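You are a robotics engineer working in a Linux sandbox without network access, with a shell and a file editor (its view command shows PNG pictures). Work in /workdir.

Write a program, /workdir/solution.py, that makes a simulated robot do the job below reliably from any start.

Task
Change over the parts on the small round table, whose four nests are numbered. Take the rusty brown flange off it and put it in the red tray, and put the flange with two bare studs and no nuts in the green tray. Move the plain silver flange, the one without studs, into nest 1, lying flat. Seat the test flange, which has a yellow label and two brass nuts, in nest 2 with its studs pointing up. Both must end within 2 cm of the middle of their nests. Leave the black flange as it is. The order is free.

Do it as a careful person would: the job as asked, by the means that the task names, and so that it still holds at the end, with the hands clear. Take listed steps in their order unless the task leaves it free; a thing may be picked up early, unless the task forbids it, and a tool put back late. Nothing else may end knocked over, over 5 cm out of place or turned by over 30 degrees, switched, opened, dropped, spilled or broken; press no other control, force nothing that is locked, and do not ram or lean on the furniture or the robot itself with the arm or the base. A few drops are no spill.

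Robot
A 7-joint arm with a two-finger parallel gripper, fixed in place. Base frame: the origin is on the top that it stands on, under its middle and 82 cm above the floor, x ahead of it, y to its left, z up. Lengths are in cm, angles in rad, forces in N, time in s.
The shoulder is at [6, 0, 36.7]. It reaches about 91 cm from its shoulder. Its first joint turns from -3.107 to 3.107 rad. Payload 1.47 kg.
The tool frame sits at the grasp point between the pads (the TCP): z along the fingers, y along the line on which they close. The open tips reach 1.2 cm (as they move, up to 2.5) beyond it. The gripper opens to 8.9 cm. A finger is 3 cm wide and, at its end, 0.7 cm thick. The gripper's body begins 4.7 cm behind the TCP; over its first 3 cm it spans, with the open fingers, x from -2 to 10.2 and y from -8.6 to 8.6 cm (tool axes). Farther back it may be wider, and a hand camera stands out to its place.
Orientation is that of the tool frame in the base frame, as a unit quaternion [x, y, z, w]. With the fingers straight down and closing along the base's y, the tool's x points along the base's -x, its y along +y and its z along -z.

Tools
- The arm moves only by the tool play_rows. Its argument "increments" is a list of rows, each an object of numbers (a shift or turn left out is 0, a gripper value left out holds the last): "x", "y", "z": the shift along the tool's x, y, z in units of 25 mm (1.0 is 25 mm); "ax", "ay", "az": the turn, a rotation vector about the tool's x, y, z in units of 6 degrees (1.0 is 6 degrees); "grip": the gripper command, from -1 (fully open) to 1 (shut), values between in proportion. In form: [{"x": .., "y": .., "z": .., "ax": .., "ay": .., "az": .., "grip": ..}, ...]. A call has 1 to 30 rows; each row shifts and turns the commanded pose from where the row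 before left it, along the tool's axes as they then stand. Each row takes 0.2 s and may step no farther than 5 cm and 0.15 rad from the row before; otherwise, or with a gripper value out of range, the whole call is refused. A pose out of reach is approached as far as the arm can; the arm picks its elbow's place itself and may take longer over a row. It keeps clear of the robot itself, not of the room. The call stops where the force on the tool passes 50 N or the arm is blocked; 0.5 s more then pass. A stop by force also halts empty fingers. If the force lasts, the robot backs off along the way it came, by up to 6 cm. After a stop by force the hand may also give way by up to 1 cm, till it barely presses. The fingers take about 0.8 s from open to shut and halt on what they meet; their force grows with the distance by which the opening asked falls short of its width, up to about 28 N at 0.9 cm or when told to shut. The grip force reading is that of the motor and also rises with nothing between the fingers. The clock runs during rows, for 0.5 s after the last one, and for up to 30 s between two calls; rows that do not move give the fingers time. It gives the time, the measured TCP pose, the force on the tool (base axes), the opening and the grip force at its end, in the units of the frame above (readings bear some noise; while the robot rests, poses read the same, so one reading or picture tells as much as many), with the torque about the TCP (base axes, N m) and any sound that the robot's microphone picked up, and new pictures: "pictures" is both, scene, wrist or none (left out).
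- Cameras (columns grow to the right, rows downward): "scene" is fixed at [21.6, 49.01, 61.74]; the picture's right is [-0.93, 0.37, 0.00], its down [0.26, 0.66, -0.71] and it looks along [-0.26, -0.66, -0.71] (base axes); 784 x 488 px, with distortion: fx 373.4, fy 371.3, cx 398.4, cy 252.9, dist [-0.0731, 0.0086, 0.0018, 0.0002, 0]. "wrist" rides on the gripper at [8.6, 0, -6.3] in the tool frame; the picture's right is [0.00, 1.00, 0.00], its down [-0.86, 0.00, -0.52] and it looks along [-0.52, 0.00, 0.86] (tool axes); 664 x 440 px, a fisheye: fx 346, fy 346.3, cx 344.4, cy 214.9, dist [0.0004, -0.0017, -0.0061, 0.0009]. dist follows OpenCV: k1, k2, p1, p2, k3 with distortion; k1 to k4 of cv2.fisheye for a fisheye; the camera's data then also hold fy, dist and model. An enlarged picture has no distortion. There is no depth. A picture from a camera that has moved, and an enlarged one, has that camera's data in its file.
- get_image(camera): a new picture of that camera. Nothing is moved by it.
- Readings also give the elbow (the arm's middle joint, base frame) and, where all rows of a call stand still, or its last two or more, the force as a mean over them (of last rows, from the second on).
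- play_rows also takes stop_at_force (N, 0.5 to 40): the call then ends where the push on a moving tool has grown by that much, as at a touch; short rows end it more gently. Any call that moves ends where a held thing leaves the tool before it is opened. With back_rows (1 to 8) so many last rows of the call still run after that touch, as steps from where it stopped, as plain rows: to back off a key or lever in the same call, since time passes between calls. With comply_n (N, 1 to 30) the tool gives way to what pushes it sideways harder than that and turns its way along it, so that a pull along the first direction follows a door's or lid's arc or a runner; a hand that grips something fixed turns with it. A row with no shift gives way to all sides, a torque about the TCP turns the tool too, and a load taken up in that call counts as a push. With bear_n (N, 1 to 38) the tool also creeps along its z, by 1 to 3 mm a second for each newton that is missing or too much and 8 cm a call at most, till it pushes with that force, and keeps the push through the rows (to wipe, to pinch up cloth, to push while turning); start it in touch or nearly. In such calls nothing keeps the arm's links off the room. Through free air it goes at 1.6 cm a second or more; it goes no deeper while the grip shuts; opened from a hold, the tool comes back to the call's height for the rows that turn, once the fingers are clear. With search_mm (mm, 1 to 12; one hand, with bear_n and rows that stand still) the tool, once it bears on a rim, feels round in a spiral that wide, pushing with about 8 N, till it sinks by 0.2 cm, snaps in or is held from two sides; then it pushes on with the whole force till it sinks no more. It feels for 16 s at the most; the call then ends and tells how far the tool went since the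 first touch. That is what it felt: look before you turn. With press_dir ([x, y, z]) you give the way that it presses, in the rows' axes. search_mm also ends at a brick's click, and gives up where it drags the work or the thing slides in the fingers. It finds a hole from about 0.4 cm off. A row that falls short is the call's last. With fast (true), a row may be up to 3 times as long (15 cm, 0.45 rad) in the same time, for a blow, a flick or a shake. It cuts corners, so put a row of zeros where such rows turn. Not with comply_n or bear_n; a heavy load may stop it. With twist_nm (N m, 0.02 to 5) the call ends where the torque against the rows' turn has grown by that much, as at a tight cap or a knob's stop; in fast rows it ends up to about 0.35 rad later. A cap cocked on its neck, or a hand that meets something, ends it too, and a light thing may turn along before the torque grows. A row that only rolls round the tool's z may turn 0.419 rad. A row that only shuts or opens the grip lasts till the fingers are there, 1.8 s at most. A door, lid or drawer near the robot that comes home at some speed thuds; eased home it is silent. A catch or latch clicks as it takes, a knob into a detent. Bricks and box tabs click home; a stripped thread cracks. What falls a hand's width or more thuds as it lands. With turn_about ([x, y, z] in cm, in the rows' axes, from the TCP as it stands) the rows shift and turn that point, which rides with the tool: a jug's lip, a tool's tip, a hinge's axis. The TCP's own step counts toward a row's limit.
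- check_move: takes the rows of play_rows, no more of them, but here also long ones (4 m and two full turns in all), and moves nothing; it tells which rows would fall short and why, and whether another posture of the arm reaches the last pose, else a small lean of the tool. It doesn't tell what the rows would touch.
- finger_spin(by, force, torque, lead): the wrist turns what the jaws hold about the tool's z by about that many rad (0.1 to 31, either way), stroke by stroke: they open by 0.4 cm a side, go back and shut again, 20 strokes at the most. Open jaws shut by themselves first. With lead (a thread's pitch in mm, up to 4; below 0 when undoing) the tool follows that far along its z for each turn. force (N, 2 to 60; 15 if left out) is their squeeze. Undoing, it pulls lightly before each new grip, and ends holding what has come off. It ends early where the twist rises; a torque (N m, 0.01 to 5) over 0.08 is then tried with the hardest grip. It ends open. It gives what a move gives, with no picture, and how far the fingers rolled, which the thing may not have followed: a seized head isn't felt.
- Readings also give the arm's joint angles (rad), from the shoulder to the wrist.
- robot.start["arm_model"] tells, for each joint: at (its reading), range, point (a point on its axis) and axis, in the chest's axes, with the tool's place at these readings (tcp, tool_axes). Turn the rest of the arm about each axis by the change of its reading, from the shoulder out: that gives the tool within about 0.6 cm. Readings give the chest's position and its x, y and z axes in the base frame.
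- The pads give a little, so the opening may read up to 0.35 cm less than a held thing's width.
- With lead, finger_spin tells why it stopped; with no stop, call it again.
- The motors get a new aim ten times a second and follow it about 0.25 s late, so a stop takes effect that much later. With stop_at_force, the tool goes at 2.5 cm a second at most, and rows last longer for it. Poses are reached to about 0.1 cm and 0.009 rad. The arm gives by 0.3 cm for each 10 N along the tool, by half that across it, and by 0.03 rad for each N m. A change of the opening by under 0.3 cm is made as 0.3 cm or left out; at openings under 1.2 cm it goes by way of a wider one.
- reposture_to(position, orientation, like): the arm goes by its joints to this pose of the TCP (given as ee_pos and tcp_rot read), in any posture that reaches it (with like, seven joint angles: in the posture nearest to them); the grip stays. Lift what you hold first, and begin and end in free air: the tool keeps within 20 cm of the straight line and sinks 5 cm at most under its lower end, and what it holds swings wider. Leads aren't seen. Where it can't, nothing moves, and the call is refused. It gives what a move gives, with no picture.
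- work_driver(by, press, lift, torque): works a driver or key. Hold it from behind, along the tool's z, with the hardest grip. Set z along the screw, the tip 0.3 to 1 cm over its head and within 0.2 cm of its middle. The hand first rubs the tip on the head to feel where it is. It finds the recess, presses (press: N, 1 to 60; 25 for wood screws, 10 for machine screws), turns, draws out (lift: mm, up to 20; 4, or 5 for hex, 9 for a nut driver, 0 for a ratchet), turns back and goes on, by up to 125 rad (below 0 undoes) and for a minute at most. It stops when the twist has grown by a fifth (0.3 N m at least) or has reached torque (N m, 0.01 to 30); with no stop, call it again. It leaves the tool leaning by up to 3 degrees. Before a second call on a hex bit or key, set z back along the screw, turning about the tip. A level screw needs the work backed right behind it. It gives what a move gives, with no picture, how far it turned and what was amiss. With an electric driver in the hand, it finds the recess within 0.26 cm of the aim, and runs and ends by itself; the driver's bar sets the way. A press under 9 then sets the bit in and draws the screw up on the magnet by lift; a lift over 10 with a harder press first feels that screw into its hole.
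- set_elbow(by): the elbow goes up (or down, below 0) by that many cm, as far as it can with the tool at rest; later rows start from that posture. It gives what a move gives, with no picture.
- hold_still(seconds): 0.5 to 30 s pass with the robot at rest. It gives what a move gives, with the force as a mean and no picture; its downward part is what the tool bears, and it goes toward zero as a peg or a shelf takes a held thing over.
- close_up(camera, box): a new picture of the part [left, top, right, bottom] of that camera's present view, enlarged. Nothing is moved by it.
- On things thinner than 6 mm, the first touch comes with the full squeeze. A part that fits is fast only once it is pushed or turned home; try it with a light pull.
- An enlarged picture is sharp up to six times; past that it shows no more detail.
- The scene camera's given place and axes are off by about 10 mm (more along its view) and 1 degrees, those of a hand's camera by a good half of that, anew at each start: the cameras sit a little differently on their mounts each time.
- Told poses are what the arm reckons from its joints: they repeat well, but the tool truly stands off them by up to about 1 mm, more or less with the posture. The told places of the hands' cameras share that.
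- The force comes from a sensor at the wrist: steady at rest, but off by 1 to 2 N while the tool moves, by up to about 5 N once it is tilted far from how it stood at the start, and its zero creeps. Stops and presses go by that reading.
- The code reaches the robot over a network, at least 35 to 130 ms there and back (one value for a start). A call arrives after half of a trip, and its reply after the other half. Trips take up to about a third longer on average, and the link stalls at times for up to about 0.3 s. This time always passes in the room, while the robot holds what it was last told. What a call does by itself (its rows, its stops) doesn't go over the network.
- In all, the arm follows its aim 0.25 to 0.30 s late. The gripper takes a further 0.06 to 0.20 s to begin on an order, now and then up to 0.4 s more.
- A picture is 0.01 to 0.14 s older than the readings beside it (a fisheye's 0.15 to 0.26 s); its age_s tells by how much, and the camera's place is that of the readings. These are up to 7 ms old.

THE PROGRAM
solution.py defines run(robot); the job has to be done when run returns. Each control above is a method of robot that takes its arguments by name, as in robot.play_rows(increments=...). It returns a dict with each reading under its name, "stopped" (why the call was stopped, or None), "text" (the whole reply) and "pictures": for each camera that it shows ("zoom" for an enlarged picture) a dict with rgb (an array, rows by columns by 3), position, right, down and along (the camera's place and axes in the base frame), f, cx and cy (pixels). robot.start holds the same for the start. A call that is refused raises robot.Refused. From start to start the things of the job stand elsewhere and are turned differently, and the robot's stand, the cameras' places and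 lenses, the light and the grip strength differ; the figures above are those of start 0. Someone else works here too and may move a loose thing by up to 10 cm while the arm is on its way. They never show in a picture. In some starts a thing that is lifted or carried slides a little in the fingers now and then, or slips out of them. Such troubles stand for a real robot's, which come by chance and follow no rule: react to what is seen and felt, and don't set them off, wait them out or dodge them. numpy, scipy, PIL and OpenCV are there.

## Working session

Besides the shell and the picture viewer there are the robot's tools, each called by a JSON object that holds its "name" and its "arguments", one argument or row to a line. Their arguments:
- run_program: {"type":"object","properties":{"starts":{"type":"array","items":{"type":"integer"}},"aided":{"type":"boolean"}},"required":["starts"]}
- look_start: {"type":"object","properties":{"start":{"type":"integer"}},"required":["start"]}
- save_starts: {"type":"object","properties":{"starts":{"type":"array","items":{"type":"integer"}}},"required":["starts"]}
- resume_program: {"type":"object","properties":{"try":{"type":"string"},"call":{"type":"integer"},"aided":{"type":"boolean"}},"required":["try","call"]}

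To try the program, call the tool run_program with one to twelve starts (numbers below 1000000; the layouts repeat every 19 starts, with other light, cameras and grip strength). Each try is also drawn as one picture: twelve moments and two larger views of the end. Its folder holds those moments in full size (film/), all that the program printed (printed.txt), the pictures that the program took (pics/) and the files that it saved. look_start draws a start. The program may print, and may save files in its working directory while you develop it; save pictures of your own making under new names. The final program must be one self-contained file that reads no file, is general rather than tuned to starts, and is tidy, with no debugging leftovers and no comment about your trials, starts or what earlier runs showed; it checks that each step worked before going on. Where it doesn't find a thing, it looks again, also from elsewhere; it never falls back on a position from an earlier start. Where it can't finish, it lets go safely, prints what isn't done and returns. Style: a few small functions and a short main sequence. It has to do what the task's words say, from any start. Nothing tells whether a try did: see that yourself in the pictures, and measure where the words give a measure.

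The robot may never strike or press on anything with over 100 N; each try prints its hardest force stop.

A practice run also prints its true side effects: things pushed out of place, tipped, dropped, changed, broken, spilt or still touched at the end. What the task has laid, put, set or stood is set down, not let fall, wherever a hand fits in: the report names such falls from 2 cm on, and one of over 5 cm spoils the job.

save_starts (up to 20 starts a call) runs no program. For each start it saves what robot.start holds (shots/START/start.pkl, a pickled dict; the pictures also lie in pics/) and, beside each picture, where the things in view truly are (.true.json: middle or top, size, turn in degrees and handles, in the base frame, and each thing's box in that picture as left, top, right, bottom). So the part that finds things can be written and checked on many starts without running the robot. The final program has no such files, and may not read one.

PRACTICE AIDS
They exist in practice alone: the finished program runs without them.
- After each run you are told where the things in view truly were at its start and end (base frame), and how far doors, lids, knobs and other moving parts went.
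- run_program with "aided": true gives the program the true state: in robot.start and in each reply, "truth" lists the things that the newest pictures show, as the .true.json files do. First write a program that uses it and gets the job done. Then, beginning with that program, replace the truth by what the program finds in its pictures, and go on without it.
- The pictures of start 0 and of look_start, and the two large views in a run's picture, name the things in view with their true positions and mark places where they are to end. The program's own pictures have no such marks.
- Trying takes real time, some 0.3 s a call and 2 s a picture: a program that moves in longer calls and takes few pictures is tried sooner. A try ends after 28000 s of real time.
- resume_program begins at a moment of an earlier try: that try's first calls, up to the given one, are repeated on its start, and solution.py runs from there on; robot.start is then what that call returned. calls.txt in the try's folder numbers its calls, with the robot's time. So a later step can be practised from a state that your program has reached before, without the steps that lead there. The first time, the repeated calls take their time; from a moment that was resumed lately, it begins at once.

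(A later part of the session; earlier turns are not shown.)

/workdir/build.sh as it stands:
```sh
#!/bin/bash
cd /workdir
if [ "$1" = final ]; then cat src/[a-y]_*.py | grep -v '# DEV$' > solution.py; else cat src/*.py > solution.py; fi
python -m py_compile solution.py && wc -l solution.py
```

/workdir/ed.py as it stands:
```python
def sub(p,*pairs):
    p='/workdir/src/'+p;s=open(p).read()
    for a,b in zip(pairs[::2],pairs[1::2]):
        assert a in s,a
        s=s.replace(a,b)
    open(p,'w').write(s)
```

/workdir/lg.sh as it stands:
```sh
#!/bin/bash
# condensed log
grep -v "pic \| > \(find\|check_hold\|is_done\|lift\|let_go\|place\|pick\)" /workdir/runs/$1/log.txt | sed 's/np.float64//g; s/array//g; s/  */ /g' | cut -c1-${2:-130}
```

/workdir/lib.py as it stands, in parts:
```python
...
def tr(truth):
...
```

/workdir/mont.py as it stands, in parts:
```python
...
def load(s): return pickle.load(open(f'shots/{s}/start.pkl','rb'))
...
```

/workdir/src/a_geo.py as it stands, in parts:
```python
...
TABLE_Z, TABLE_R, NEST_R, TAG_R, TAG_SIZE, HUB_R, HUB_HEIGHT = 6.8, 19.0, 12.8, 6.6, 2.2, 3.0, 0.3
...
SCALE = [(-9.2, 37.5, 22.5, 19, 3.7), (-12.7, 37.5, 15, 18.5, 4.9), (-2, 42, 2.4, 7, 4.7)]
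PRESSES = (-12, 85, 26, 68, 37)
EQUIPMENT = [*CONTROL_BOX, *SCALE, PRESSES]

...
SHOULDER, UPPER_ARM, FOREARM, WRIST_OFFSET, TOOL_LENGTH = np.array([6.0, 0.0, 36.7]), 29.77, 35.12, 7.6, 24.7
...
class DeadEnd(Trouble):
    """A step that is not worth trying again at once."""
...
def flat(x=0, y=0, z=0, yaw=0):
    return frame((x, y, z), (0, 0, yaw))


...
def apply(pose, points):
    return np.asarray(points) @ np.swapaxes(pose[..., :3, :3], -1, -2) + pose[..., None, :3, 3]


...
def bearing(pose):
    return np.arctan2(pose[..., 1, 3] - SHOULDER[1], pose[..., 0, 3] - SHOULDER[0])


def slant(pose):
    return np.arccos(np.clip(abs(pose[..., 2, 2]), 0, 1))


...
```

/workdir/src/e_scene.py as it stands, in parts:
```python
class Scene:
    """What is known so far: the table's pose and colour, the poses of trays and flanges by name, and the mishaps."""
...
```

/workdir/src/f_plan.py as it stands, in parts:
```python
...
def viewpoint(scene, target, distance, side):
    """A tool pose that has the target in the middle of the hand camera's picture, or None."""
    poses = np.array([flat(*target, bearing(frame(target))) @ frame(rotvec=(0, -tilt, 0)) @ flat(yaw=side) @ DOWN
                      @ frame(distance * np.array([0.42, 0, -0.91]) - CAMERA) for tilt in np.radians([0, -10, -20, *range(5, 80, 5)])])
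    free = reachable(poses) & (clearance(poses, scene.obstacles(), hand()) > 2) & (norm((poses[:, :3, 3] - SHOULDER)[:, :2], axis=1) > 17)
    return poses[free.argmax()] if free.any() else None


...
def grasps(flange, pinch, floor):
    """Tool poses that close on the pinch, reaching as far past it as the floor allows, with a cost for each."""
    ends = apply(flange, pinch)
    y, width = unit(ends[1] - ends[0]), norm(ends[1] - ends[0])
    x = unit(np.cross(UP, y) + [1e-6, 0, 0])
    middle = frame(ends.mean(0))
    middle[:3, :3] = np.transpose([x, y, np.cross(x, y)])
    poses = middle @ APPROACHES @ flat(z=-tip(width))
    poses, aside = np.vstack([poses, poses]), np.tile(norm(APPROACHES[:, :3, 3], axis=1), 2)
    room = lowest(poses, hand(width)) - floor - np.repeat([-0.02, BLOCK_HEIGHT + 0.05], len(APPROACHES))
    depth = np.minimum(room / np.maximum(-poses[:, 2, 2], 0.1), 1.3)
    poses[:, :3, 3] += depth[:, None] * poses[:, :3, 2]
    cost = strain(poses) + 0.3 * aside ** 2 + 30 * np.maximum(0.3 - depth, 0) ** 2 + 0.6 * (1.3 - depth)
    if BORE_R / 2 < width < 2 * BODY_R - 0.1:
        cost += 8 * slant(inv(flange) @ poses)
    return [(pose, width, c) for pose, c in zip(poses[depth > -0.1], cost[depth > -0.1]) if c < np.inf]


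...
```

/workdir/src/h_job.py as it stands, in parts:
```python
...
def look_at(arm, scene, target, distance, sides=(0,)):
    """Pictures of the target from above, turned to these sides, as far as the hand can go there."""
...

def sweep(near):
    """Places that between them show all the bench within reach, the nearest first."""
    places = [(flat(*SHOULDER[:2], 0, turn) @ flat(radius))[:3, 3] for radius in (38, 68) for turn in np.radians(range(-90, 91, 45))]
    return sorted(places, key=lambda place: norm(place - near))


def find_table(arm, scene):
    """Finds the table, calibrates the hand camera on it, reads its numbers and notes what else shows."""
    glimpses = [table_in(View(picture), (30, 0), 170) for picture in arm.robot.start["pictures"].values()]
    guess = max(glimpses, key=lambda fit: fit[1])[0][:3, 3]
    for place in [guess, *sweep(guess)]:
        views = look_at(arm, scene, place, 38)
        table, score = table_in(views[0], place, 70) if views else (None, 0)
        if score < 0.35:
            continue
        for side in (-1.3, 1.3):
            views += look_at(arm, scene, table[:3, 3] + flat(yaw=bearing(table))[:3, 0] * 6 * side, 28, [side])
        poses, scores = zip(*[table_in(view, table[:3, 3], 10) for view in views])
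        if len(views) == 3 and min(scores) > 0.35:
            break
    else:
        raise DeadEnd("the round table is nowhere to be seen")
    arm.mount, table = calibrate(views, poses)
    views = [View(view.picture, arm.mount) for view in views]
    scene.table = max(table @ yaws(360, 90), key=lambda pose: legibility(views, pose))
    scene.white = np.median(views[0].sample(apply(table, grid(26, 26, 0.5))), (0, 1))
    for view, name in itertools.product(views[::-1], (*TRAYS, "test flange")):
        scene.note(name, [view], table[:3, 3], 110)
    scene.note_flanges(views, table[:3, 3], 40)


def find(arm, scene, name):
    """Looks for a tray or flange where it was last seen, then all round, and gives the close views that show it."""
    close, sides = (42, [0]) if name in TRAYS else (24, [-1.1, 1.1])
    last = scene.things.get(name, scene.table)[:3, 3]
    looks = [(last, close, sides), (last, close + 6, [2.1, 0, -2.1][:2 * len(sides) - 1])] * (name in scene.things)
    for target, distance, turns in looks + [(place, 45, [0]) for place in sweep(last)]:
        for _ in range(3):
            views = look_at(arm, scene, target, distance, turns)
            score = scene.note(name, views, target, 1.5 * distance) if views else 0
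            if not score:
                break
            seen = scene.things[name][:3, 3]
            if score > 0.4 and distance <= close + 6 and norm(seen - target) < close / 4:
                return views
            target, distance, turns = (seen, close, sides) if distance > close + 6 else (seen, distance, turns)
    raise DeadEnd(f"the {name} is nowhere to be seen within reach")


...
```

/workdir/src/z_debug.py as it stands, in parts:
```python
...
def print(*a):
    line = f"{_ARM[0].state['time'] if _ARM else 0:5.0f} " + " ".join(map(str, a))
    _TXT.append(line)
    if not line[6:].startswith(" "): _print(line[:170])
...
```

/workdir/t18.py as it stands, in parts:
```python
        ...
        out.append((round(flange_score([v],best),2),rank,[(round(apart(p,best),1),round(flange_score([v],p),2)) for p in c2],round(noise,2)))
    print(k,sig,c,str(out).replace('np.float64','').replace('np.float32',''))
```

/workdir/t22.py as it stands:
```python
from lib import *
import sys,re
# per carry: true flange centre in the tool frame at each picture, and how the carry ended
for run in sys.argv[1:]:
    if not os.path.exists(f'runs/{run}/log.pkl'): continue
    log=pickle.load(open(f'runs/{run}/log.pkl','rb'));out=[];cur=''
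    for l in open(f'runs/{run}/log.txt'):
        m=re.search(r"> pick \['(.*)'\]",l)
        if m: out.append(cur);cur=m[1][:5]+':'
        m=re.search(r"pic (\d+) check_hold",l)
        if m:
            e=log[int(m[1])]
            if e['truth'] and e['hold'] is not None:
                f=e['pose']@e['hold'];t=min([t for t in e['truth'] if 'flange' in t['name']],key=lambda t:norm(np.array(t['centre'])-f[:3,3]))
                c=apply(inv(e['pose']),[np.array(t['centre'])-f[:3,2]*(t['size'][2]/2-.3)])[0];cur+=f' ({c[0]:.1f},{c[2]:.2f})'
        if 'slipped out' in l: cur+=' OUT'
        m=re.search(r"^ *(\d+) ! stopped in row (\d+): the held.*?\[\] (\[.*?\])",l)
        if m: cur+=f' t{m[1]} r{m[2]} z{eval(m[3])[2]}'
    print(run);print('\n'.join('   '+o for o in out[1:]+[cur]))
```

```bash
cd /workdir; python - <<'E'
from ed import sub
import re
s=open('src/h_job.py').read()
a=s.index('def sweep(near)');b=s.index('    arm.mount, table = calibrate')
s=s[:a]+'''def glimpses(arm, scene):
    """The pictures from the start, then new ones from high up all round."""
    yield from map(View, arm.robot.start["pictures"].values())
    for turn in (0, 0.8, -0.8, 1.6, -1.6):
        yield from look_at(arm, scene, (flat(*SHOULDER[:2], TABLE_Z, turn) @ flat(48))[:3, 3], 58)


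def find_table(arm, scene):
    """Finds the table, calibrates the hand camera on it, reads its numbers and notes what else shows."""
    for table, score in (table_in(view, (30, 0), 170) for view in glimpses(arm, scene)):
        if score < 0.35:
            continue
        views, outward = [], flat(yaw=bearing(table))[:3, 0]
        for distance, side in ((38, 0), (28, -1.3), (28, 1.3)):
            views += look_at(arm, scene, [*table[:2, 3], TABLE_Z] + 5 * side * outward, distance, [side])
        fits = [table_in(view, table[:3, 3], 20) for view in views]
        fits = [(view, pose) for view, (pose, score) in zip(views, fits) if score > 0.35]
        if len(fits) > 1:
            break
    else:
        raise DeadEnd("the round table is nowhere to be seen")
    views, poses = zip(*fits)
'''+s[b:]
open('src/h_job.py','w').write(s)
sub('h_job.py','[(place, 45, [0]) for place in sweep(last)]:','[(place, 45, [0]) for place in sweep]:',
'''    for target, distance, turns in looks +''','''    sweep = sorted(apply(scene.table, LOOKOUTS), key=lambda place: norm(place - last))
    for target, distance, turns in looks +''')
sub('a_geo.py','''EQUIPMENT = [''','''LOOKOUTS = np.array([(x, y, -TABLE_Z) for x in (2, 36) for y in (-34, 0, 34)])
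EQUIPMENT = [''','PRESSES = (-12, 85, 26, 68, 37)','PRESSES = (-12, 85, 26, 68, 40)')
sub('f_plan.py','cost += 8 * slant','cost += 12 * slant')
E
cat > t26.py <<'E'
from lib import *
allt=pickle.load(open('allt.pkl','rb'))
for s in (0,3,8,13,15,16):
    T=tr(list(allt[s].values()));S=Scene();S.table=T['table']
    print(s,[None if v is None else (*v[:3,3].round().astype(int).tolist(),round(np.degrees(slant(v)))) for v in [viewpoint(S,p,45,0) for p in apply(S.table,LOOKOUTS)]])
S=Scene();print([viewpoint(S,(flat(*SHOULDER[:2], TABLE_Z, t) @ flat(48))[:3, 3],58,0)[:3,3] for t in (0,1.6)])
for k in ('red tray','green tray','test flange'):
    print(k,[tuple((inv(T['table'])@T[k])[:2,3].round().astype(int).tolist()) for T in [tr(list(allt[s].values())+list(allt.get(s+19,{}).values())) for s in range(19)] if k in T])
E
python t26.py;  python t10.py 15 2>&1 | sed 's/np.float64//g; s/array//g; s/  */ /g' | cut -c1-140 | tail -4
```

```text
0 [(47, 39, 35, 0), (50, -3, 35, 0), (44, -42, 35, 5), (5, 42, 35, 0), (2, -18, 32, 10), (5, -47, 35, 0)]
3 [(43, 58, 35, 5), (49, 22, 35, 0), (49, -21, 35, 0), (5, 62, 35, 0), (5, 28, 35, 0), (5, -27, 35, 0)]
8 [(46, 44, 35, 0), (50, 3, 35, 0), (45, -36, 35, 5), (5, 47, 35, 0), (1, 24, 29, 20), (5, -42, 35, 0)]
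13 [(84, 37, 32, 45), (77, 20, 36, 15), (62, -5, 35, 0), (65, 58, 33, 40), (55, 47, 36, 10), (35, 27, 35, 0)]
15 [(74, -36, 35, 30), (55, -47, 35, 0), (15, -50, 35, 0), (79, -5, 36, 20), (58, -7, 35, 0), (22, -12, 35, 0)]
16 [(86, -33, 32, 45), (68, -40, 36, 15), (39, -48, 35, 0), (87, -5, 33, 40), (75, -6, 35, 5), (44, -8, 35, 0)]
[array([61.45,  0.  , 55.31]), array([ 4.38, 55.43, 55.31])]
red tray [(36, 32), (40, 38), (41, 33), (34, 48), (39, 35), (36, 51), (39, 50), (37, 45), (37, 48), (39, 53), (40, 33), (35, 28), (37, 46), (38, 15), (39, 32), (41, 49)]
green tray [(21, -26), (19, -38), (17, -24), (18, -22), (14, -40), (16, -31), (19, -25), (38, -38), (17, -30), (14, -27), (16, -37), (19, -28), (16, -29), (31, -15), (20, -14), (31, -19), (23, -25), (17, -34), (20, -34)]
test flange [(48, -34), (42, -41), (38, -30), (41, -24), (34, -39), (33, -24), (41, -16), (36, -8), (47, -37), (34, -30), (46, -42), (41, -26), (44, -35), (40, -44), (41, -30), (39, -43), (47, -16), (46, -35), (42, -36)]
 grasp cost 17.6 ((0.8), (5.2), ([85.2, -2.6, 4. , 1.9, 23. , 0. ]))
 test flange out [0. 0.] to [81.5 5.5 0. ] 12.5 top 14.4 reach True [True, True, True] 0.5 s
 grasp cost 2.9 ((7.1), (2.0), ([82.4, 5.5, 2.2, -4.1, 16. , 0. ]))
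 test flange out [0. 0.] to [ 34.7 -41.5 6.82] 1.0 top 13.0 reach True [True, True, True] 0.3 s
```

```bash
cd /workdir; ./build.sh
```

```text
1080 solution.py
```

{"name": "run_program", "arguments": {
  "starts": [8,11,12,14,17,18],
  "aided": true
}}

```text
start 8: the program ran to its end; ended at 486 s after 210 calls; force stops 0; side effects: none; picture: runs/012_start8/film.png
truly, at the start (base frame, cm): rusty flange middle [31.8, 3.1, 7.5], turned 58.0 degrees; zinc-plated flange middle [41.5, 15.3, 7.1], turned 180.0 degrees; round table nest one top [28.7, 2.5, 6.8], turned -90.0 degrees; bare studded flange middle [41.2, -10.3, 8.5], turned 0.0 degrees; green tray top [24.5, 32.7, 0.3], turned 62.0 degrees; studded test flange middle [-5.7, 39.5, 1.7], turned -90.0 degrees; round table nest two top [41.5, -10.3, 6.8], turned 0.0 degrees; blackened flange middle [54.3, 2.5, 7.1], turned 90.0 degrees; grey tray middle [50.0, 39.0, 2.0], turned -90.0 degrees; green tray middle [24.5, 32.7, 2.0], turned 62.0 degrees; small round table middle [41.5, 2.5, 6.2], turned to -0.0 degrees (shut 0.0, open 360.0)
truly, at the end (base frame, cm): rusty flange middle [6.7, -30.9, 0.7], turned -90.0 degrees; red scrap tray top [7.0, -34.8, 0.3], turned -85.0 degrees; zinc-plated flange middle [28.8, 2.6, 7.1], turned -91.0 degrees; round table nest one top [28.7, 2.5, 6.8], turned -90.0 degrees; bare studded flange middle [25.4, 34.8, 2.1], turned 60.0 degrees; green tray top [24.5, 32.7, 0.3], turned 62.0 degrees; studded test flange middle [41.7, -10.2, 8.5], turned 180.0 degrees; round table nest two top [41.5, -10.3, 6.8], turned 0.0 degrees; blackened flange middle [54.3, 2.5, 7.1], turned 90.0 degrees; brass nut middle [46.3, -10.3, 7.8],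 turned 180.0 degrees; brass nut middle [37.1, -10.2, 7.8], turned 180.0 degrees; small round table middle [41.5, 2.5, 6.2], turned to -0.0 degrees (shut 0.0, open 360.0); round table power switch middle [23.1, -19.8, 5.2], turned to 0.0 degrees (shut 0.0, open 90.0); scale pan middle [54.2, -35.0, 4.9], slid to -0.0 (shut 0.0, open 0.8); round table index button middle [23.1, -25.9, 4.5], slid to -0.0 (shut 0.0, open 0.4)
truly, parts that move: small round table turns from 0 (shut) to 360 (open) degrees: -0 at the start, -0 to -0 on the way, -0 at the end; round table power switch turns from 0 (shut) to 90 (open) degrees: 0 at the start, 0 to 0 on the way, 0 at the end; round table index button slides from 0 (shut) to 4 (open) mm: -0 at the start, -0 to -0 on the way, -0 at the end; scale power button slides from 0 (shut) to 4 (open) mm: -0 at the start, -0 to -0 on the way, -0 at the end; scale pan slides from 0 (shut) to 8 (open) mm: -0 at the start, -0 to -0 on the way, -0 at the end; scale tare button slides from 0 (shut) to 4 (open) mm: -0 at the start, -0 to -0 on the way, -0 at the end; gauge plunger slides from 0 (shut) to 70 (open) mm: 0 at the start, 0 to 0 on the way, 0 at the end
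   52 Trouble: the rusty flange is no longer where it was
   92 ! stopped in row 6: the held thing left the tool; the commanded pose is now the measured one [] [35.58, -7.48, 15.49] [0.1, 0.2, 0.2] [0.19, -0.12, -0.438, 2.712, -
   92 Trouble: the flange slipped out
  205 ! stopped in row 4: the held thing left the tool; the commanded pose is now the measured one [] [43.07, -2.36, 13.54] [-0.6, -0.3, -0.5] [0.227, 0.08, -0.278, 2.606
  205 Trouble: the flange slipped out
  486 All four flanges are in place.

start 11: the program ran to its end; ended at 506 s after 221 calls; force stops 0; side effects: none; picture: runs/012_start11/film.png
truly, at the start (base frame, cm): rusty flange middle [31.7, 14.3, 7.1], turned 41.0 degrees; zinc-plated flange middle [41.5, 30.3, 7.1], turned 180.0 degrees; round table nest one top [28.7, 17.5, 6.8], turned -90.0 degrees; bare studded flange middle [41.2, 4.7, 8.5], turned 0.0 degrees; green tray top [22.1, 45.0, 0.3], turned -85.0 degrees; studded test flange middle [0.4, 43.9, 1.7], turned -90.0 degrees; round table nest two top [41.5, 4.7, 6.8], turned 0.0 degrees; blackened flange middle [54.3, 17.5, 7.1], turned 90.0 degrees; small round table middle [41.5, 17.5, 6.2], turned to -0.0 degrees (shut 0.0, open 360.0); round table power switch middle [23.1, -4.8, 5.2], turned to 0.0 degrees (shut 0.0, open 90.0); scale pan middle [54.2, -20.0, 4.9], slid to -0.0 (shut 0.0, open 0.8); scale power button middle [43.6, -22.2, 4.1], slid to -0.0 (shut 0.0, open 0.4); counting scale middle [50.7, -20.0, 1.8], turned -90.0 degrees; round table index button middle [23.1, -10.9, 4.5], slid to -0.0 (shut 0.0, open 0.4); scale tare button middle [43.6, -26.8, 4.1], slid to -0.0 (shut 0.0, open 0.4); stud middle [31.1, -22.5, 2.0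], turned -87.0 degrees
truly, at the end (base frame, cm): rusty flange middle [3.0, -37.5, 0.7], turned -89.0 degrees; zinc-plated flange middle [28.8, 17.6, 7.1], turned -91.0 degrees; round table nest one top [28.7, 17.5, 6.8], turned -90.0 degrees; bare studded flange middle [23.9, 48.6, 2.1], turned 82.0 degrees; green tray top [22.1, 45.0, 0.3], turned -85.0 degrees; studded test flange middle [41.6, 4.8, 8.5], turned -180.0 degrees; round table nest two top [41.5, 4.7, 6.8], turned 0.0 degrees; blackened flange middle [54.3, 17.5, 7.1], turned 90.0 degrees; brass nut middle [46.2, 4.8, 7.8], turned -180.0 degrees; brass nut middle [37.0, 4.8, 7.8], turned -180.0 degrees; small round table middle [41.5, 17.5, 6.2], turned to -0.0 degrees (shut 0.0, open 360.0); round table power switch middle [23.1, -4.8, 5.2], turned to 0.0 degrees (shut 0.0, open 90.0)
truly, parts that move: small round table turns from 0 (shut) to 360 (open) degrees: -0 at the start, -0 to -0 on the way, -0 at the end; round table power switch turns from 0 (shut) to 90 (open) degrees: 0 at the start, 0 to 0 on the way, 0 at the end; scale pan slides from 0 (shut) to 8 (open) mm: -0 at the start, -0 to -0 on the way, -0 at the end; scale power button slides from 0 (shut) to 4 (open) mm: -0 at the start, -0 to -0 on the way, -0 at the end; round table index button slides from 0 (shut) to 4 (open) mm: -0 at the start, -0 to -0 on the way, -0 at the end; scale tare button slides from 0 (shut) to 4 (open) mm: -0 at the start, -0 to -0 on the way, -0 at the end; gauge plunger slides from 0 (shut) to 70 (open) mm: 0 at the start, 0 to 0 on the way, 0 at the end
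  258 ! stopped in row 4: the held thing left the tool; the commanded pose is now the measured one [] [0.46, 43.79, 2.68] [-0.4, -0.3, -0.3] [1.227, 0.634, 0.386, 2.265, 
  258 Trouble: the flange slipped out
  301 ! stopped in row 9: the held thing left the tool; the commanded pose is now the measured one [] [18.7, 39.71, 12.6] [-0.1, -0.7, -0.3] [1.319, 0.22, -0.056, 2.445, 
  301 Trouble: the flange slipped out
  344 ! stopped in row 14: the held thing left the tool; the commanded pose is now the measured one [] [41.75, 11.13, 13.5] [-0.2, -0.6, 0.1] [0.56, 0.101, -0.248, 2.569,
  344 Trouble: the flange slipped out
  379 Trouble: the fingers missed the test flange
  506 All four flanges are in place.

start 12: the program ran to its end; ended at 372 s after 155 calls; force stops 0; side effects: none; picture: runs/012_start12/film.png
truly, at the start (base frame, cm): rusty flange middle [28.7, -7.5, 7.1], turned -90.0 degrees; zinc-plated flange middle [41.5, 5.3, 7.1], turned 180.0 degrees; round table nest one top [28.7, -7.5, 6.8], turned -90.0 degrees; bare studded flange middle [41.2, -20.3, 8.5], turned 0.0 degrees; green tray top [25.2, 21.2, 0.3], turned -104.0 degrees; studded test flange middle [-2.9, 27.2, 1.7], turned -90.0 degrees; round table nest two top [41.5, -20.3, 6.8], turned 0.0 degrees; blackened flange middle [54.3, -7.5, 7.1], turned 90.0 degrees; small round table middle [41.5, -7.5, 6.2], turned to -0.0 degrees (shut 0.0, open 360.0); round table power switch middle [23.1, -29.8, 5.2], turned to 0.0 degrees (shut 0.0, open 90.0); round table index button middle [23.1, -35.9, 4.5], slid to -0.0 (shut 0.0, open 0.4); scale power button middle [43.6, -47.2, 4.1], slid to -0.0 (shut 0.0, open 0.4); scale pan middle [54.2, -45.0, 4.9], slid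 to -0.0 (shut 0.0, open 0.8); counting scale middle [50.7, -45.0, 1.8], turned -90.0 degrees; scale tare button middle [43.6, -51.8, 4.1], slid to -0.0 (shut 0.0, open 0.4); stud middle [31.1, -47.5, 2.0], turned -87.0 degrees
truly, at the end (base frame, cm): rusty flange middle [1.1, -43.0, 0.7], turned -89.0 degrees; red scrap tray top [1.4, -40.9, 0.3], turned -96.0 degrees; zinc-plated flange middle [28.8, -7.6, 7.1], turned 90.0 degrees; round table nest one top [28.7, -7.5, 6.8], turned -90.0 degrees; bare studded flange middle [25.8, 23.2, 2.1], turned 61.0 degrees; green tray top [25.2, 21.2, 0.3], turned -104.0 degrees; studded test flange middle [41.5, -20.2, 8.5], turned 180.0 degrees; round table nest two top [41.5, -20.3, 6.8], turned 0.0 degrees; blackened flange middle [54.3, -7.5, 7.1], turned 90.0 degrees; brass nut middle [36.9, -20.2, 7.8], turned 180.0 degrees; brass nut middle [46.1, -20.3, 7.8], turned 180.0 degrees; small round table middle [41.5, -7.5, 6.2], turned to -0.0 degrees (shut 0.0, open 360.0); round table power switch middle [23.1, -29.8, 5.2], turned to 0.0 degrees (shut 0.0, open 90.0); round table index button middle [23.1, -35.9, 4.5], slid to -0.0 (shut 0.0, open 0.4)
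truly, parts that move: small round table turns from 0 (shut) to 360 (open) degrees: -0 at the start, -0 to -0 on the way, -0 at the end; round table power switch turns from 0 (shut) to 90 (open) degrees: 0 at the start, 0 to 0 on the way, 0 at the end; round table index button slides from 0 (shut) to 4 (open) mm: -0 at the start, -0 to -0 on the way, -0 at the end; scale power button slides from 0 (shut) to 4 (open) mm: -0 at the start, -0 to -0 on the way, -0 at the end; scale pan slides from 0 (shut) to 8 (open) mm: -0 at the start, -0 to -0 on the way, -0 at the end; scale tare button slides from 0 (shut) to 4 (open) mm: -0 at the start, -0 to -0 on the way, -0 at the end; gauge plunger slides from 0 (shut) to 70 (open) mm: 0 at the start, 0 to 0 on the way, 0 at the end
  372 All four flanges are in place.

start 14: the program ran to its end; ended at 461 s after 194 calls; force stops 0; side effects: none; picture: runs/012_start14/film.png
truly, at the start (base frame, cm): rusty flange middle [31.3, 4.1, 7.1], turned 139.0 degrees; red scrap tray top [4.2, -38.4, 0.3], turned -92.0 degrees; zinc-plated flange middle [38.2, 22.3, 7.1], turned 180.0 degrees; round table nest one top [28.7, 7.5, 6.8], turned -90.0 degrees; bare studded flange middle [42.2, -6.0, 8.7], turned 98.0 degrees; green tray top [21.3, 21.3, 0.3], turned -95.0 degrees; studded test flange middle [0.7, 37.1, 1.7], turned -90.0 degrees; round table nest two top [41.5, -5.3, 6.8], turned 0.0 degrees; blackened flange middle [51.9, 11.1, 7.1], turned 110.0 degrees; scale power button middle [43.6, -32.2, 4.1], slid to -0.0 (shut 0.0, open 0.4); round table index button middle [23.1, -20.9, 4.5], slid to -0.0 (shut 0.0, open 0.4); round table power switch middle [23.1, -14.8, 5.2], turned to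 0.0 degrees (shut 0.0, open 90.0); scale tare button middle [43.6, -36.8, 4.1], slid to -0.0 (shut 0.0, open 0.4); stud middle [31.1, -32.5, 2.0], turned -87.0 degrees; steel cup middle [31.0, -33.0, 2.5], turned -90.0 degrees; stud middle [29.9, -33.9, 2.1], turned 88.0 degrees
truly, at the end (base frame, cm): rusty flange middle [4.2, -40.5, 0.7], turned 90.0 degrees; red scrap tray top [4.2, -38.4, 0.3], turned -92.0 degrees; zinc-plated flange middle [28.8, 7.5, 7.1], turned 90.0 degrees; round table nest one top [28.7, 7.5, 6.8], turned -90.0 degrees; bare studded flange middle [21.6, 25.7, 2.1], turned -118.0 degrees; green tray top [21.3, 21.3, 0.3], turned -95.0 degrees; studded test flange middle [41.7, -5.2, 8.5], turned 178.0 degrees; round table nest two top [41.5, -5.3, 6.8], turned 0.0 degrees; blackened flange middle [51.9, 11.1, 7.1], turned 110.0 degrees; brass nut middle [46.3, -5.3, 7.8], turned 178.0 degrees; brass nut middle [37.1, -5.0, 7.8], turned 178.0 degrees; small round table middle [41.5, 7.5, 6.2], turned to 0.0 degrees (shut 0.0, open 360.0); round table power switch middle [23.1, -14.8, 5.2], turned to 0.0 degrees (shut 0.0, open 90.0); scale pan middle [54.2, -30.0, 4.9], slid to -0.0 (shut 0.0, open 0.8)
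truly, parts that move: scale power button slides from 0 (shut) to 4 (open) mm: -0 at the start, -0 to -0 on the way, -0 at the end; round table index button slides from 0 (shut) to 4 (open) mm: -0 at the start, -0 to -0 on the way, -0 at the end; round table power switch turns from 0 (shut) to 90 (open) degrees: 0 at the start, 0 to 0 on the way, 0 at the end; scale tare button slides from 0 (shut) to 4 (open) mm: -0 at the start, -0 to -0 on the way, -0 at the end; gauge plunger slides from 0 (shut) to 70 (open) mm: 0 at the start, 0 to 0 on the way, 0 at the end; scale pan slides from 0 (shut) to 8 (open) mm: -0 at the start, -0 to -0 on the way, -0 at the end; small round table turns from 0 (shut) to 360 (open) degrees: 0 at the start, 0 to 0 on the way, 0 at the end
  127 Trouble: the bare-studded flange is no longer where it was
  165 ! stopped in row 6: the held thing left the tool; the commanded pose is now the measured one [] [39.28, 7.29, 12.34] [-0.2, 0.3, -0.1] [0.126, 0.028, 0.087, 2.738, 
  165 Trouble: the flange slipped out
  461 All four flanges are in place.

start 17: the program ran to its end; ended at 589 s after 261 calls; force stops 0; side effects: studded flange was dropped, not set down; bare studded flange was let fall 5 cm into its place; picture: runs/012_start17/film.png
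truly, at the start (base frame, cm): rusty flange middle [30.6, -0.9, 7.1], turned 72.0 degrees; red scrap tray top [0.7, -46.1, 0.3], turned -75.0 degrees; zinc-plated flange middle [41.5, 15.3, 7.1], turned 180.0 degrees; round table nest one top [28.7, 2.5, 6.8], turned -90.0 degrees; bare studded flange middle [42.0, -10.2, 8.5], turned 177.0 degrees; green tray top [24.8, 36.5, 0.3], turned -97.0 degrees; studded test flange middle [-4.9, 37.4, 1.7], turned -90.0 degrees; round table nest two top [41.5, -10.3, 6.8], turned 0.0 degrees; blackened flange middle [54.3, 2.5, 7.1], turned 90.0 degrees; small round table middle [41.5, 2.5, 6.2], turned to 0.0 degrees (shut 0.0, open 360.0); round table power switch middle [23.1, -19.8, 5.2], turned to 0.0 degrees (shut 0.0, open 90.0)
truly, at the end (base frame, cm): rusty flange middle [-0.4, -42.5, 0.7], turned -90.0 degrees; red scrap tray top [0.7, -46.1, 0.3], turned -75.0 degrees; zinc-plated flange middle [28.8, 2.6, 7.1], turned -90.0 degrees; round table nest one top [28.7, 2.5, 6.8], turned -90.0 degrees; bare studded flange middle [24.7, 34.8, 2.1], turned -120.0 degrees; green tray top [24.8, 36.5, 0.3], turned -97.0 degrees; studded test flange middle [41.7, -10.2, 8.5], turned 179.0 degrees; round table nest two top [41.5, -10.3, 6.8], turned 0.0 degrees; blackened flange middle [54.3, 2.5, 7.1], turned 90.0 degrees; brass nut middle [46.3, -10.3, 7.8], turned 179.0 degrees; brass nut middle [37.1, -10.1, 7.8], turned 179.0 degrees; small round table middle [41.5, 2.5, 6.2], turned to 0.0 degrees (shut 0.0, open 360.0); round table power switch middle [23.1, -19.8, 5.2], turned to 0.0 degrees (shut 0.0, open 90.0); scale pan middle [54.2, -35.0, 4.9], slid to -0.0 (shut 0.0, open 0.8); round table index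 button middle [23.1, -25.9, 4.5], slid to -0.0 (shut 0.0, open 0.4)
truly, parts that move: small round table turns from 0 (shut) to 360 (open) degrees: 0 at the start, 0 to 0 on the way, 0 at the end; round table power switch turns from 0 (shut) to 90 (open) degrees: 0 at the start, 0 to 0 on the way, 0 at the end; round table index button slides from 0 (shut) to 4 (open) mm: -0 at the start, -0 to -0 on the way, -0 at the end; scale power button slides from 0 (shut) to 4 (open) mm: -0 at the start, -0 to -0 on the way, -0 at the end; scale pan slides from 0 (shut) to 8 (open) mm: -0 at the start, -0 to -0 on the way, -0 at the end; scale tare button slides from 0 (shut) to 4 (open) mm: -0 at the start, -0 to -0 on the way, -0 at the end; gauge plunger slides from 0 (shut) to 70 (open) mm: 0 at the start, 0 to 0 on the way, 0 at the end
  136 ! stopped in row 3: the held thing left the tool; the commanded pose is now the measured one [] [43.24, -2.92, 13.78] [0.0, -0.2, 0.6] [-0.778, 0.096, 0.684, 2.601,
  136 Trouble: the flange slipped out
  187 ! stopped in row 6: the held thing left the tool; the commanded pose is now the measured one [] [42.79, 8.77, 13.67] [0.2, 0.0, 0.0] [0.178, 0.087, 0.059, 2.588, -0
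  187 Trouble: the flange slipped out
  239 ! stopped in row 18: the held thing left the tool; the commanded pose is now the measured one [] [25.01, 37.7, 6.72] [0.2, -0.4, 0.1] [0.782, 0.426, 0.269, 2.417, -
  239 Trouble: the flange slipped out
  324 ! stopped in row 4: the held thing left the tool; the commanded pose is now the measured one [] [41.63, 15.51, 9.58] [0.1, -0.1, 0.7] [0.648, 0.255, -0.211, 2.541, 
  324 Trouble: the flange slipped out
  448 ! stopped in row 6: the held thing left the tool; the commanded pose is now the measured one [] [5.83, 38.97, 12.4] [-0.3, -0.5, 0.2] [0.55, 0.3, 0.962, 2.519, -0.5
  448 Trouble: the flange slipped out
  589 All four flanges are in place.

start 18: the program ran to its end; ended at 363 s after 153 calls; force stops 0; side effects: none; picture: runs/012_start18/film.png
truly, at the start (base frame, cm): rusty flange middle [32.1, 6.4, 7.1], turned 105.0 degrees; zinc-plated flange middle [41.5, 15.3, 7.1], turned 180.0 degrees; round table nest one top [28.7, 2.5, 6.8], turned -90.0 degrees; bare studded flange middle [45.7, -7.3, 8.5], turned 115.0 degrees; green tray top [21.8, 36.7, 0.3], turned -91.0 degrees; studded test flange middle [-0.5, 38.5, 1.7], turned -90.0 degrees; round table nest two top [41.5, -10.3, 6.8], turned 0.0 degrees; blackened flange middle [54.3, 2.5, 7.1], turned 90.0 degrees; grey tray middle [50.0, 39.0, 2.0], turned -90.0 degrees; green tray middle [21.8, 36.7, 2.0], turned -91.0 degrees; small round table middle [41.5, 2.5, 6.2], turned to -0.0 degrees (shut 0.0, open 360.0)
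truly, at the end (base frame, cm): rusty flange middle [-1.1, -41.3, 0.7], turned 61.0 degrees; red scrap tray top [-0.7, -38.9, 0.3], turned -102.0 degrees; zinc-plated flange middle [28.8, 2.6, 7.1], turned -91.0 degrees; round table nest one top [28.7, 2.5, 6.8], turned -90.0 degrees; bare studded flange middle [21.8, 39.0, 2.1], turned -118.0 degrees; green tray top [21.8, 36.7, 0.3], turned -91.0 degrees; studded test flange middle [41.8, -10.3, 8.5], turned 178.0 degrees; round table nest two top [41.5, -10.3, 6.8], turned 0.0 degrees; blackened flange middle [54.3, 2.5, 7.1], turned 90.0 degrees; brass nut middle [46.4, -10.4, 7.8], turned 178.0 degrees; brass nut middle [37.2, -10.1, 7.8], turned 178.0 degrees; small round table middle [41.5, 2.5, 6.2], turned to -0.0 degrees (shut 0.0, open 360.0); round table power switch middle [23.1, -19.8, 5.2], turned to 0.0 degrees (shut 0.0, open 90.0); scale pan middle [54.2, -35.0, 4.9], slid to -0.0 (shut 0.0, open 0.8); round table index button middle [23.1, -25.9, 4.5], slid to -0.0 (shut 0.0, open 0.4)
truly, parts that move: small round table turns from 0 (shut) to 360 (open) degrees: -0 at the start, -0 to -0 on the way, -0 at the end; round table power switch turns from 0 (shut) to 90 (open) degrees: 0 at the start, 0 to 0 on the way, 0 at the end; round table index button slides from 0 (shut) to 4 (open) mm: -0 at the start, -0 to -0 on the way, -0 at the end; scale power button slides from 0 (shut) to 4 (open) mm: -0 at the start, -0 to -0 on the way, -0 at the end; scale pan slides from 0 (shut) to 8 (open) mm: -0 at the start, -0 to -0 on the way, -0 at the end; scale tare button slides from 0 (shut) to 4 (open) mm: -0 at the start, -0 to -0 on the way, -0 at the end; gauge plunger slides from 0 (shut) to 70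 (open) mm: 0 at the start, 0 to 0 on the way, 0 at the end
  363 All four flanges are in place.
```

```bash
cd /workdir; ./lg.sh 012_start17 125 | sed -n '/ 239 !/,+14p'; ./lg.sh 012_start17 125 | grep -B4 " 239 !" | head -4; python t22.py 012_start17 012_start8 012_start11 012_start14 012_start12 012_start18
```

```text
 239 ! stopped in row 18: the held thing left the tool; the commanded pose is now the measured one [] [25.01, 37.7, 6.72] [0.
 239 Trouble: the flange slipped out
 250 find [24.92, 36.69, 0.0, 82.32, 0.0]
 258 find [26.38, 38.43, 0.36, 92.61, 0.33]
 258 grasp cost 0.7 ((7.1), (0.7), ([26.4, 38.4, 2.3, 30.5, -0. , 0.3]))
 272 check_hold ([-0.14, 0.05, 1.91, -0.33, 0.48], 7.08, [0.3, -0.3, -2.0])
 274 check_hold ([-0.16, 0.01, 1.93, 0.01, 1.11], 7.08, [0.7, -0.1, -1.9])
 276 check_hold ([-0.16, -0.0, 1.94, -0.15, 1.26], 7.08, [1.0, -0.4, -2.2])
 280 felt short 0.95 [24.73, 34.88, 2.36] [0.4, -0.8, -1.9]
 293 find [24.82, 34.94, 0.36, 59.8, 0.31]
 297 find [24.93, 36.65, 0.0, 82.34, 0.0]
 297 is_done True
 311 find [41.62, 15.43, 6.78, -0.58, 0.55]
 311 grasp cost 0.8 ((7.1), (0.7), ([ 41.6, 15.4, 8.7, -24. , -0. , 0.5]))
 324 ! stopped in row 4: the held thing left the tool; the commanded pose is now the measured one [] [41.63, 15.51, 9.58] [0.
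 199 find [24.91, 36.67, 0.0, 82.32, 0.0]
 220 find [43.65, -3.19, 7.07, 4.33, 1.01]
 220 grasp cost 2.5 ((7.1), (2.3), ([42.7, -2.9, 9.1, -9.1, -0. , 0.2]))
 235 check_hold ([0.9, -0.14, 2.03, -18.23, 1.5], 7.16, [0.4, 0.0, -2.1])
012_start17
   rusty: (-0.2,1.62) (-0.2,1.61) (-0.3,1.63)
   bare-: (0.4,1.64) t136 r3 z13.78 OUT
   bare-: (0.4,1.62) t187 r6 z13.67 OUT
   bare-: (0.9,1.76) t239 r18 z6.72 OUT
   bare-: (-0.2,1.55) (-0.2,1.65) (-0.1,1.56)
   plain: t324 r4 z9.58 OUT
   plain: (-0.1,1.67) (-0.0,1.63) (-0.1,1.68)
   test : (-0.2,1.62) t448 r6 z12.4 OUT
   test : (-0.1,1.61) (-0.1,1.89) (-0.1,1.87)
012_start8
   rusty:
   rusty: (0.5,1.71) t92 r6 z15.49 OUT
   rusty: (-0.0,1.28) (-0.1,1.29) (-0.1,1.26)
   bare-: (-0.4,1.64) t205 r4 z13.54 OUT
   bare-: (-0.5,1.69) (-0.6,1.64) (-0.5,1.66)
   plain: (0.0,1.53) (0.1,1.56) (0.1,1.56)
   test : (-0.1,1.59) (-0.1,1.63) (-0.1,1.56)
012_start11
   rusty: (-0.1,1.58) (-0.1,1.60) (-0.1,1.62)
   bare-: (0.1,1.83) (-0.0,1.75) (-0.0,1.72)
   plain: (0.0,1.60) (0.1,1.68) (0.1,1.66)
   test : t258 r4 z2.68 OUT
   test : (0.1,1.64) t301 r9 z12.6 OUT
   test : (0.1,2.39) t344 r14 z13.5 OUT
   test :
   test : (0.0,1.70) (0.1,1.77) (0.0,1.78)
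012_start14
   rusty: (-0.0,1.61) (0.0,1.64) (0.0,1.59)
   bare-:
   bare-: (0.0,1.58) t165 r6 z12.34 OUT
   bare-: (-1.3,1.20) (-1.3,1.21) (-1.3,1.25)
   plain: (-1.1,1.55) (-1.1,1.51) (-1.1,1.51)
   test : (0.0,1.53) (-0.0,1.54) (-0.0,1.50)
012_start12
   rusty: (-0.2,1.59) (-0.1,1.56) (-0.1,1.57)
   bare-: (-0.3,1.65) (-0.4,1.65) (-0.4,1.64)
   plain: (0.1,1.63) (0.1,1.68) (0.1,1.59)
   test : (-1.1,1.59) (-1.1,1.57) (-1.2,1.50)
012_start18
   rusty: (-0.1,1.69) (-0.0,1.68) (-0.1,1.65)
   bare-: (0.1,1.63) (0.0,1.73) (0.0,1.68)
   plain: (0.2,1.68) (0.1,1.61) (0.2,1.61)
   test : (0.1,1.57) (0.2,1.60) (0.2,1.58)
```

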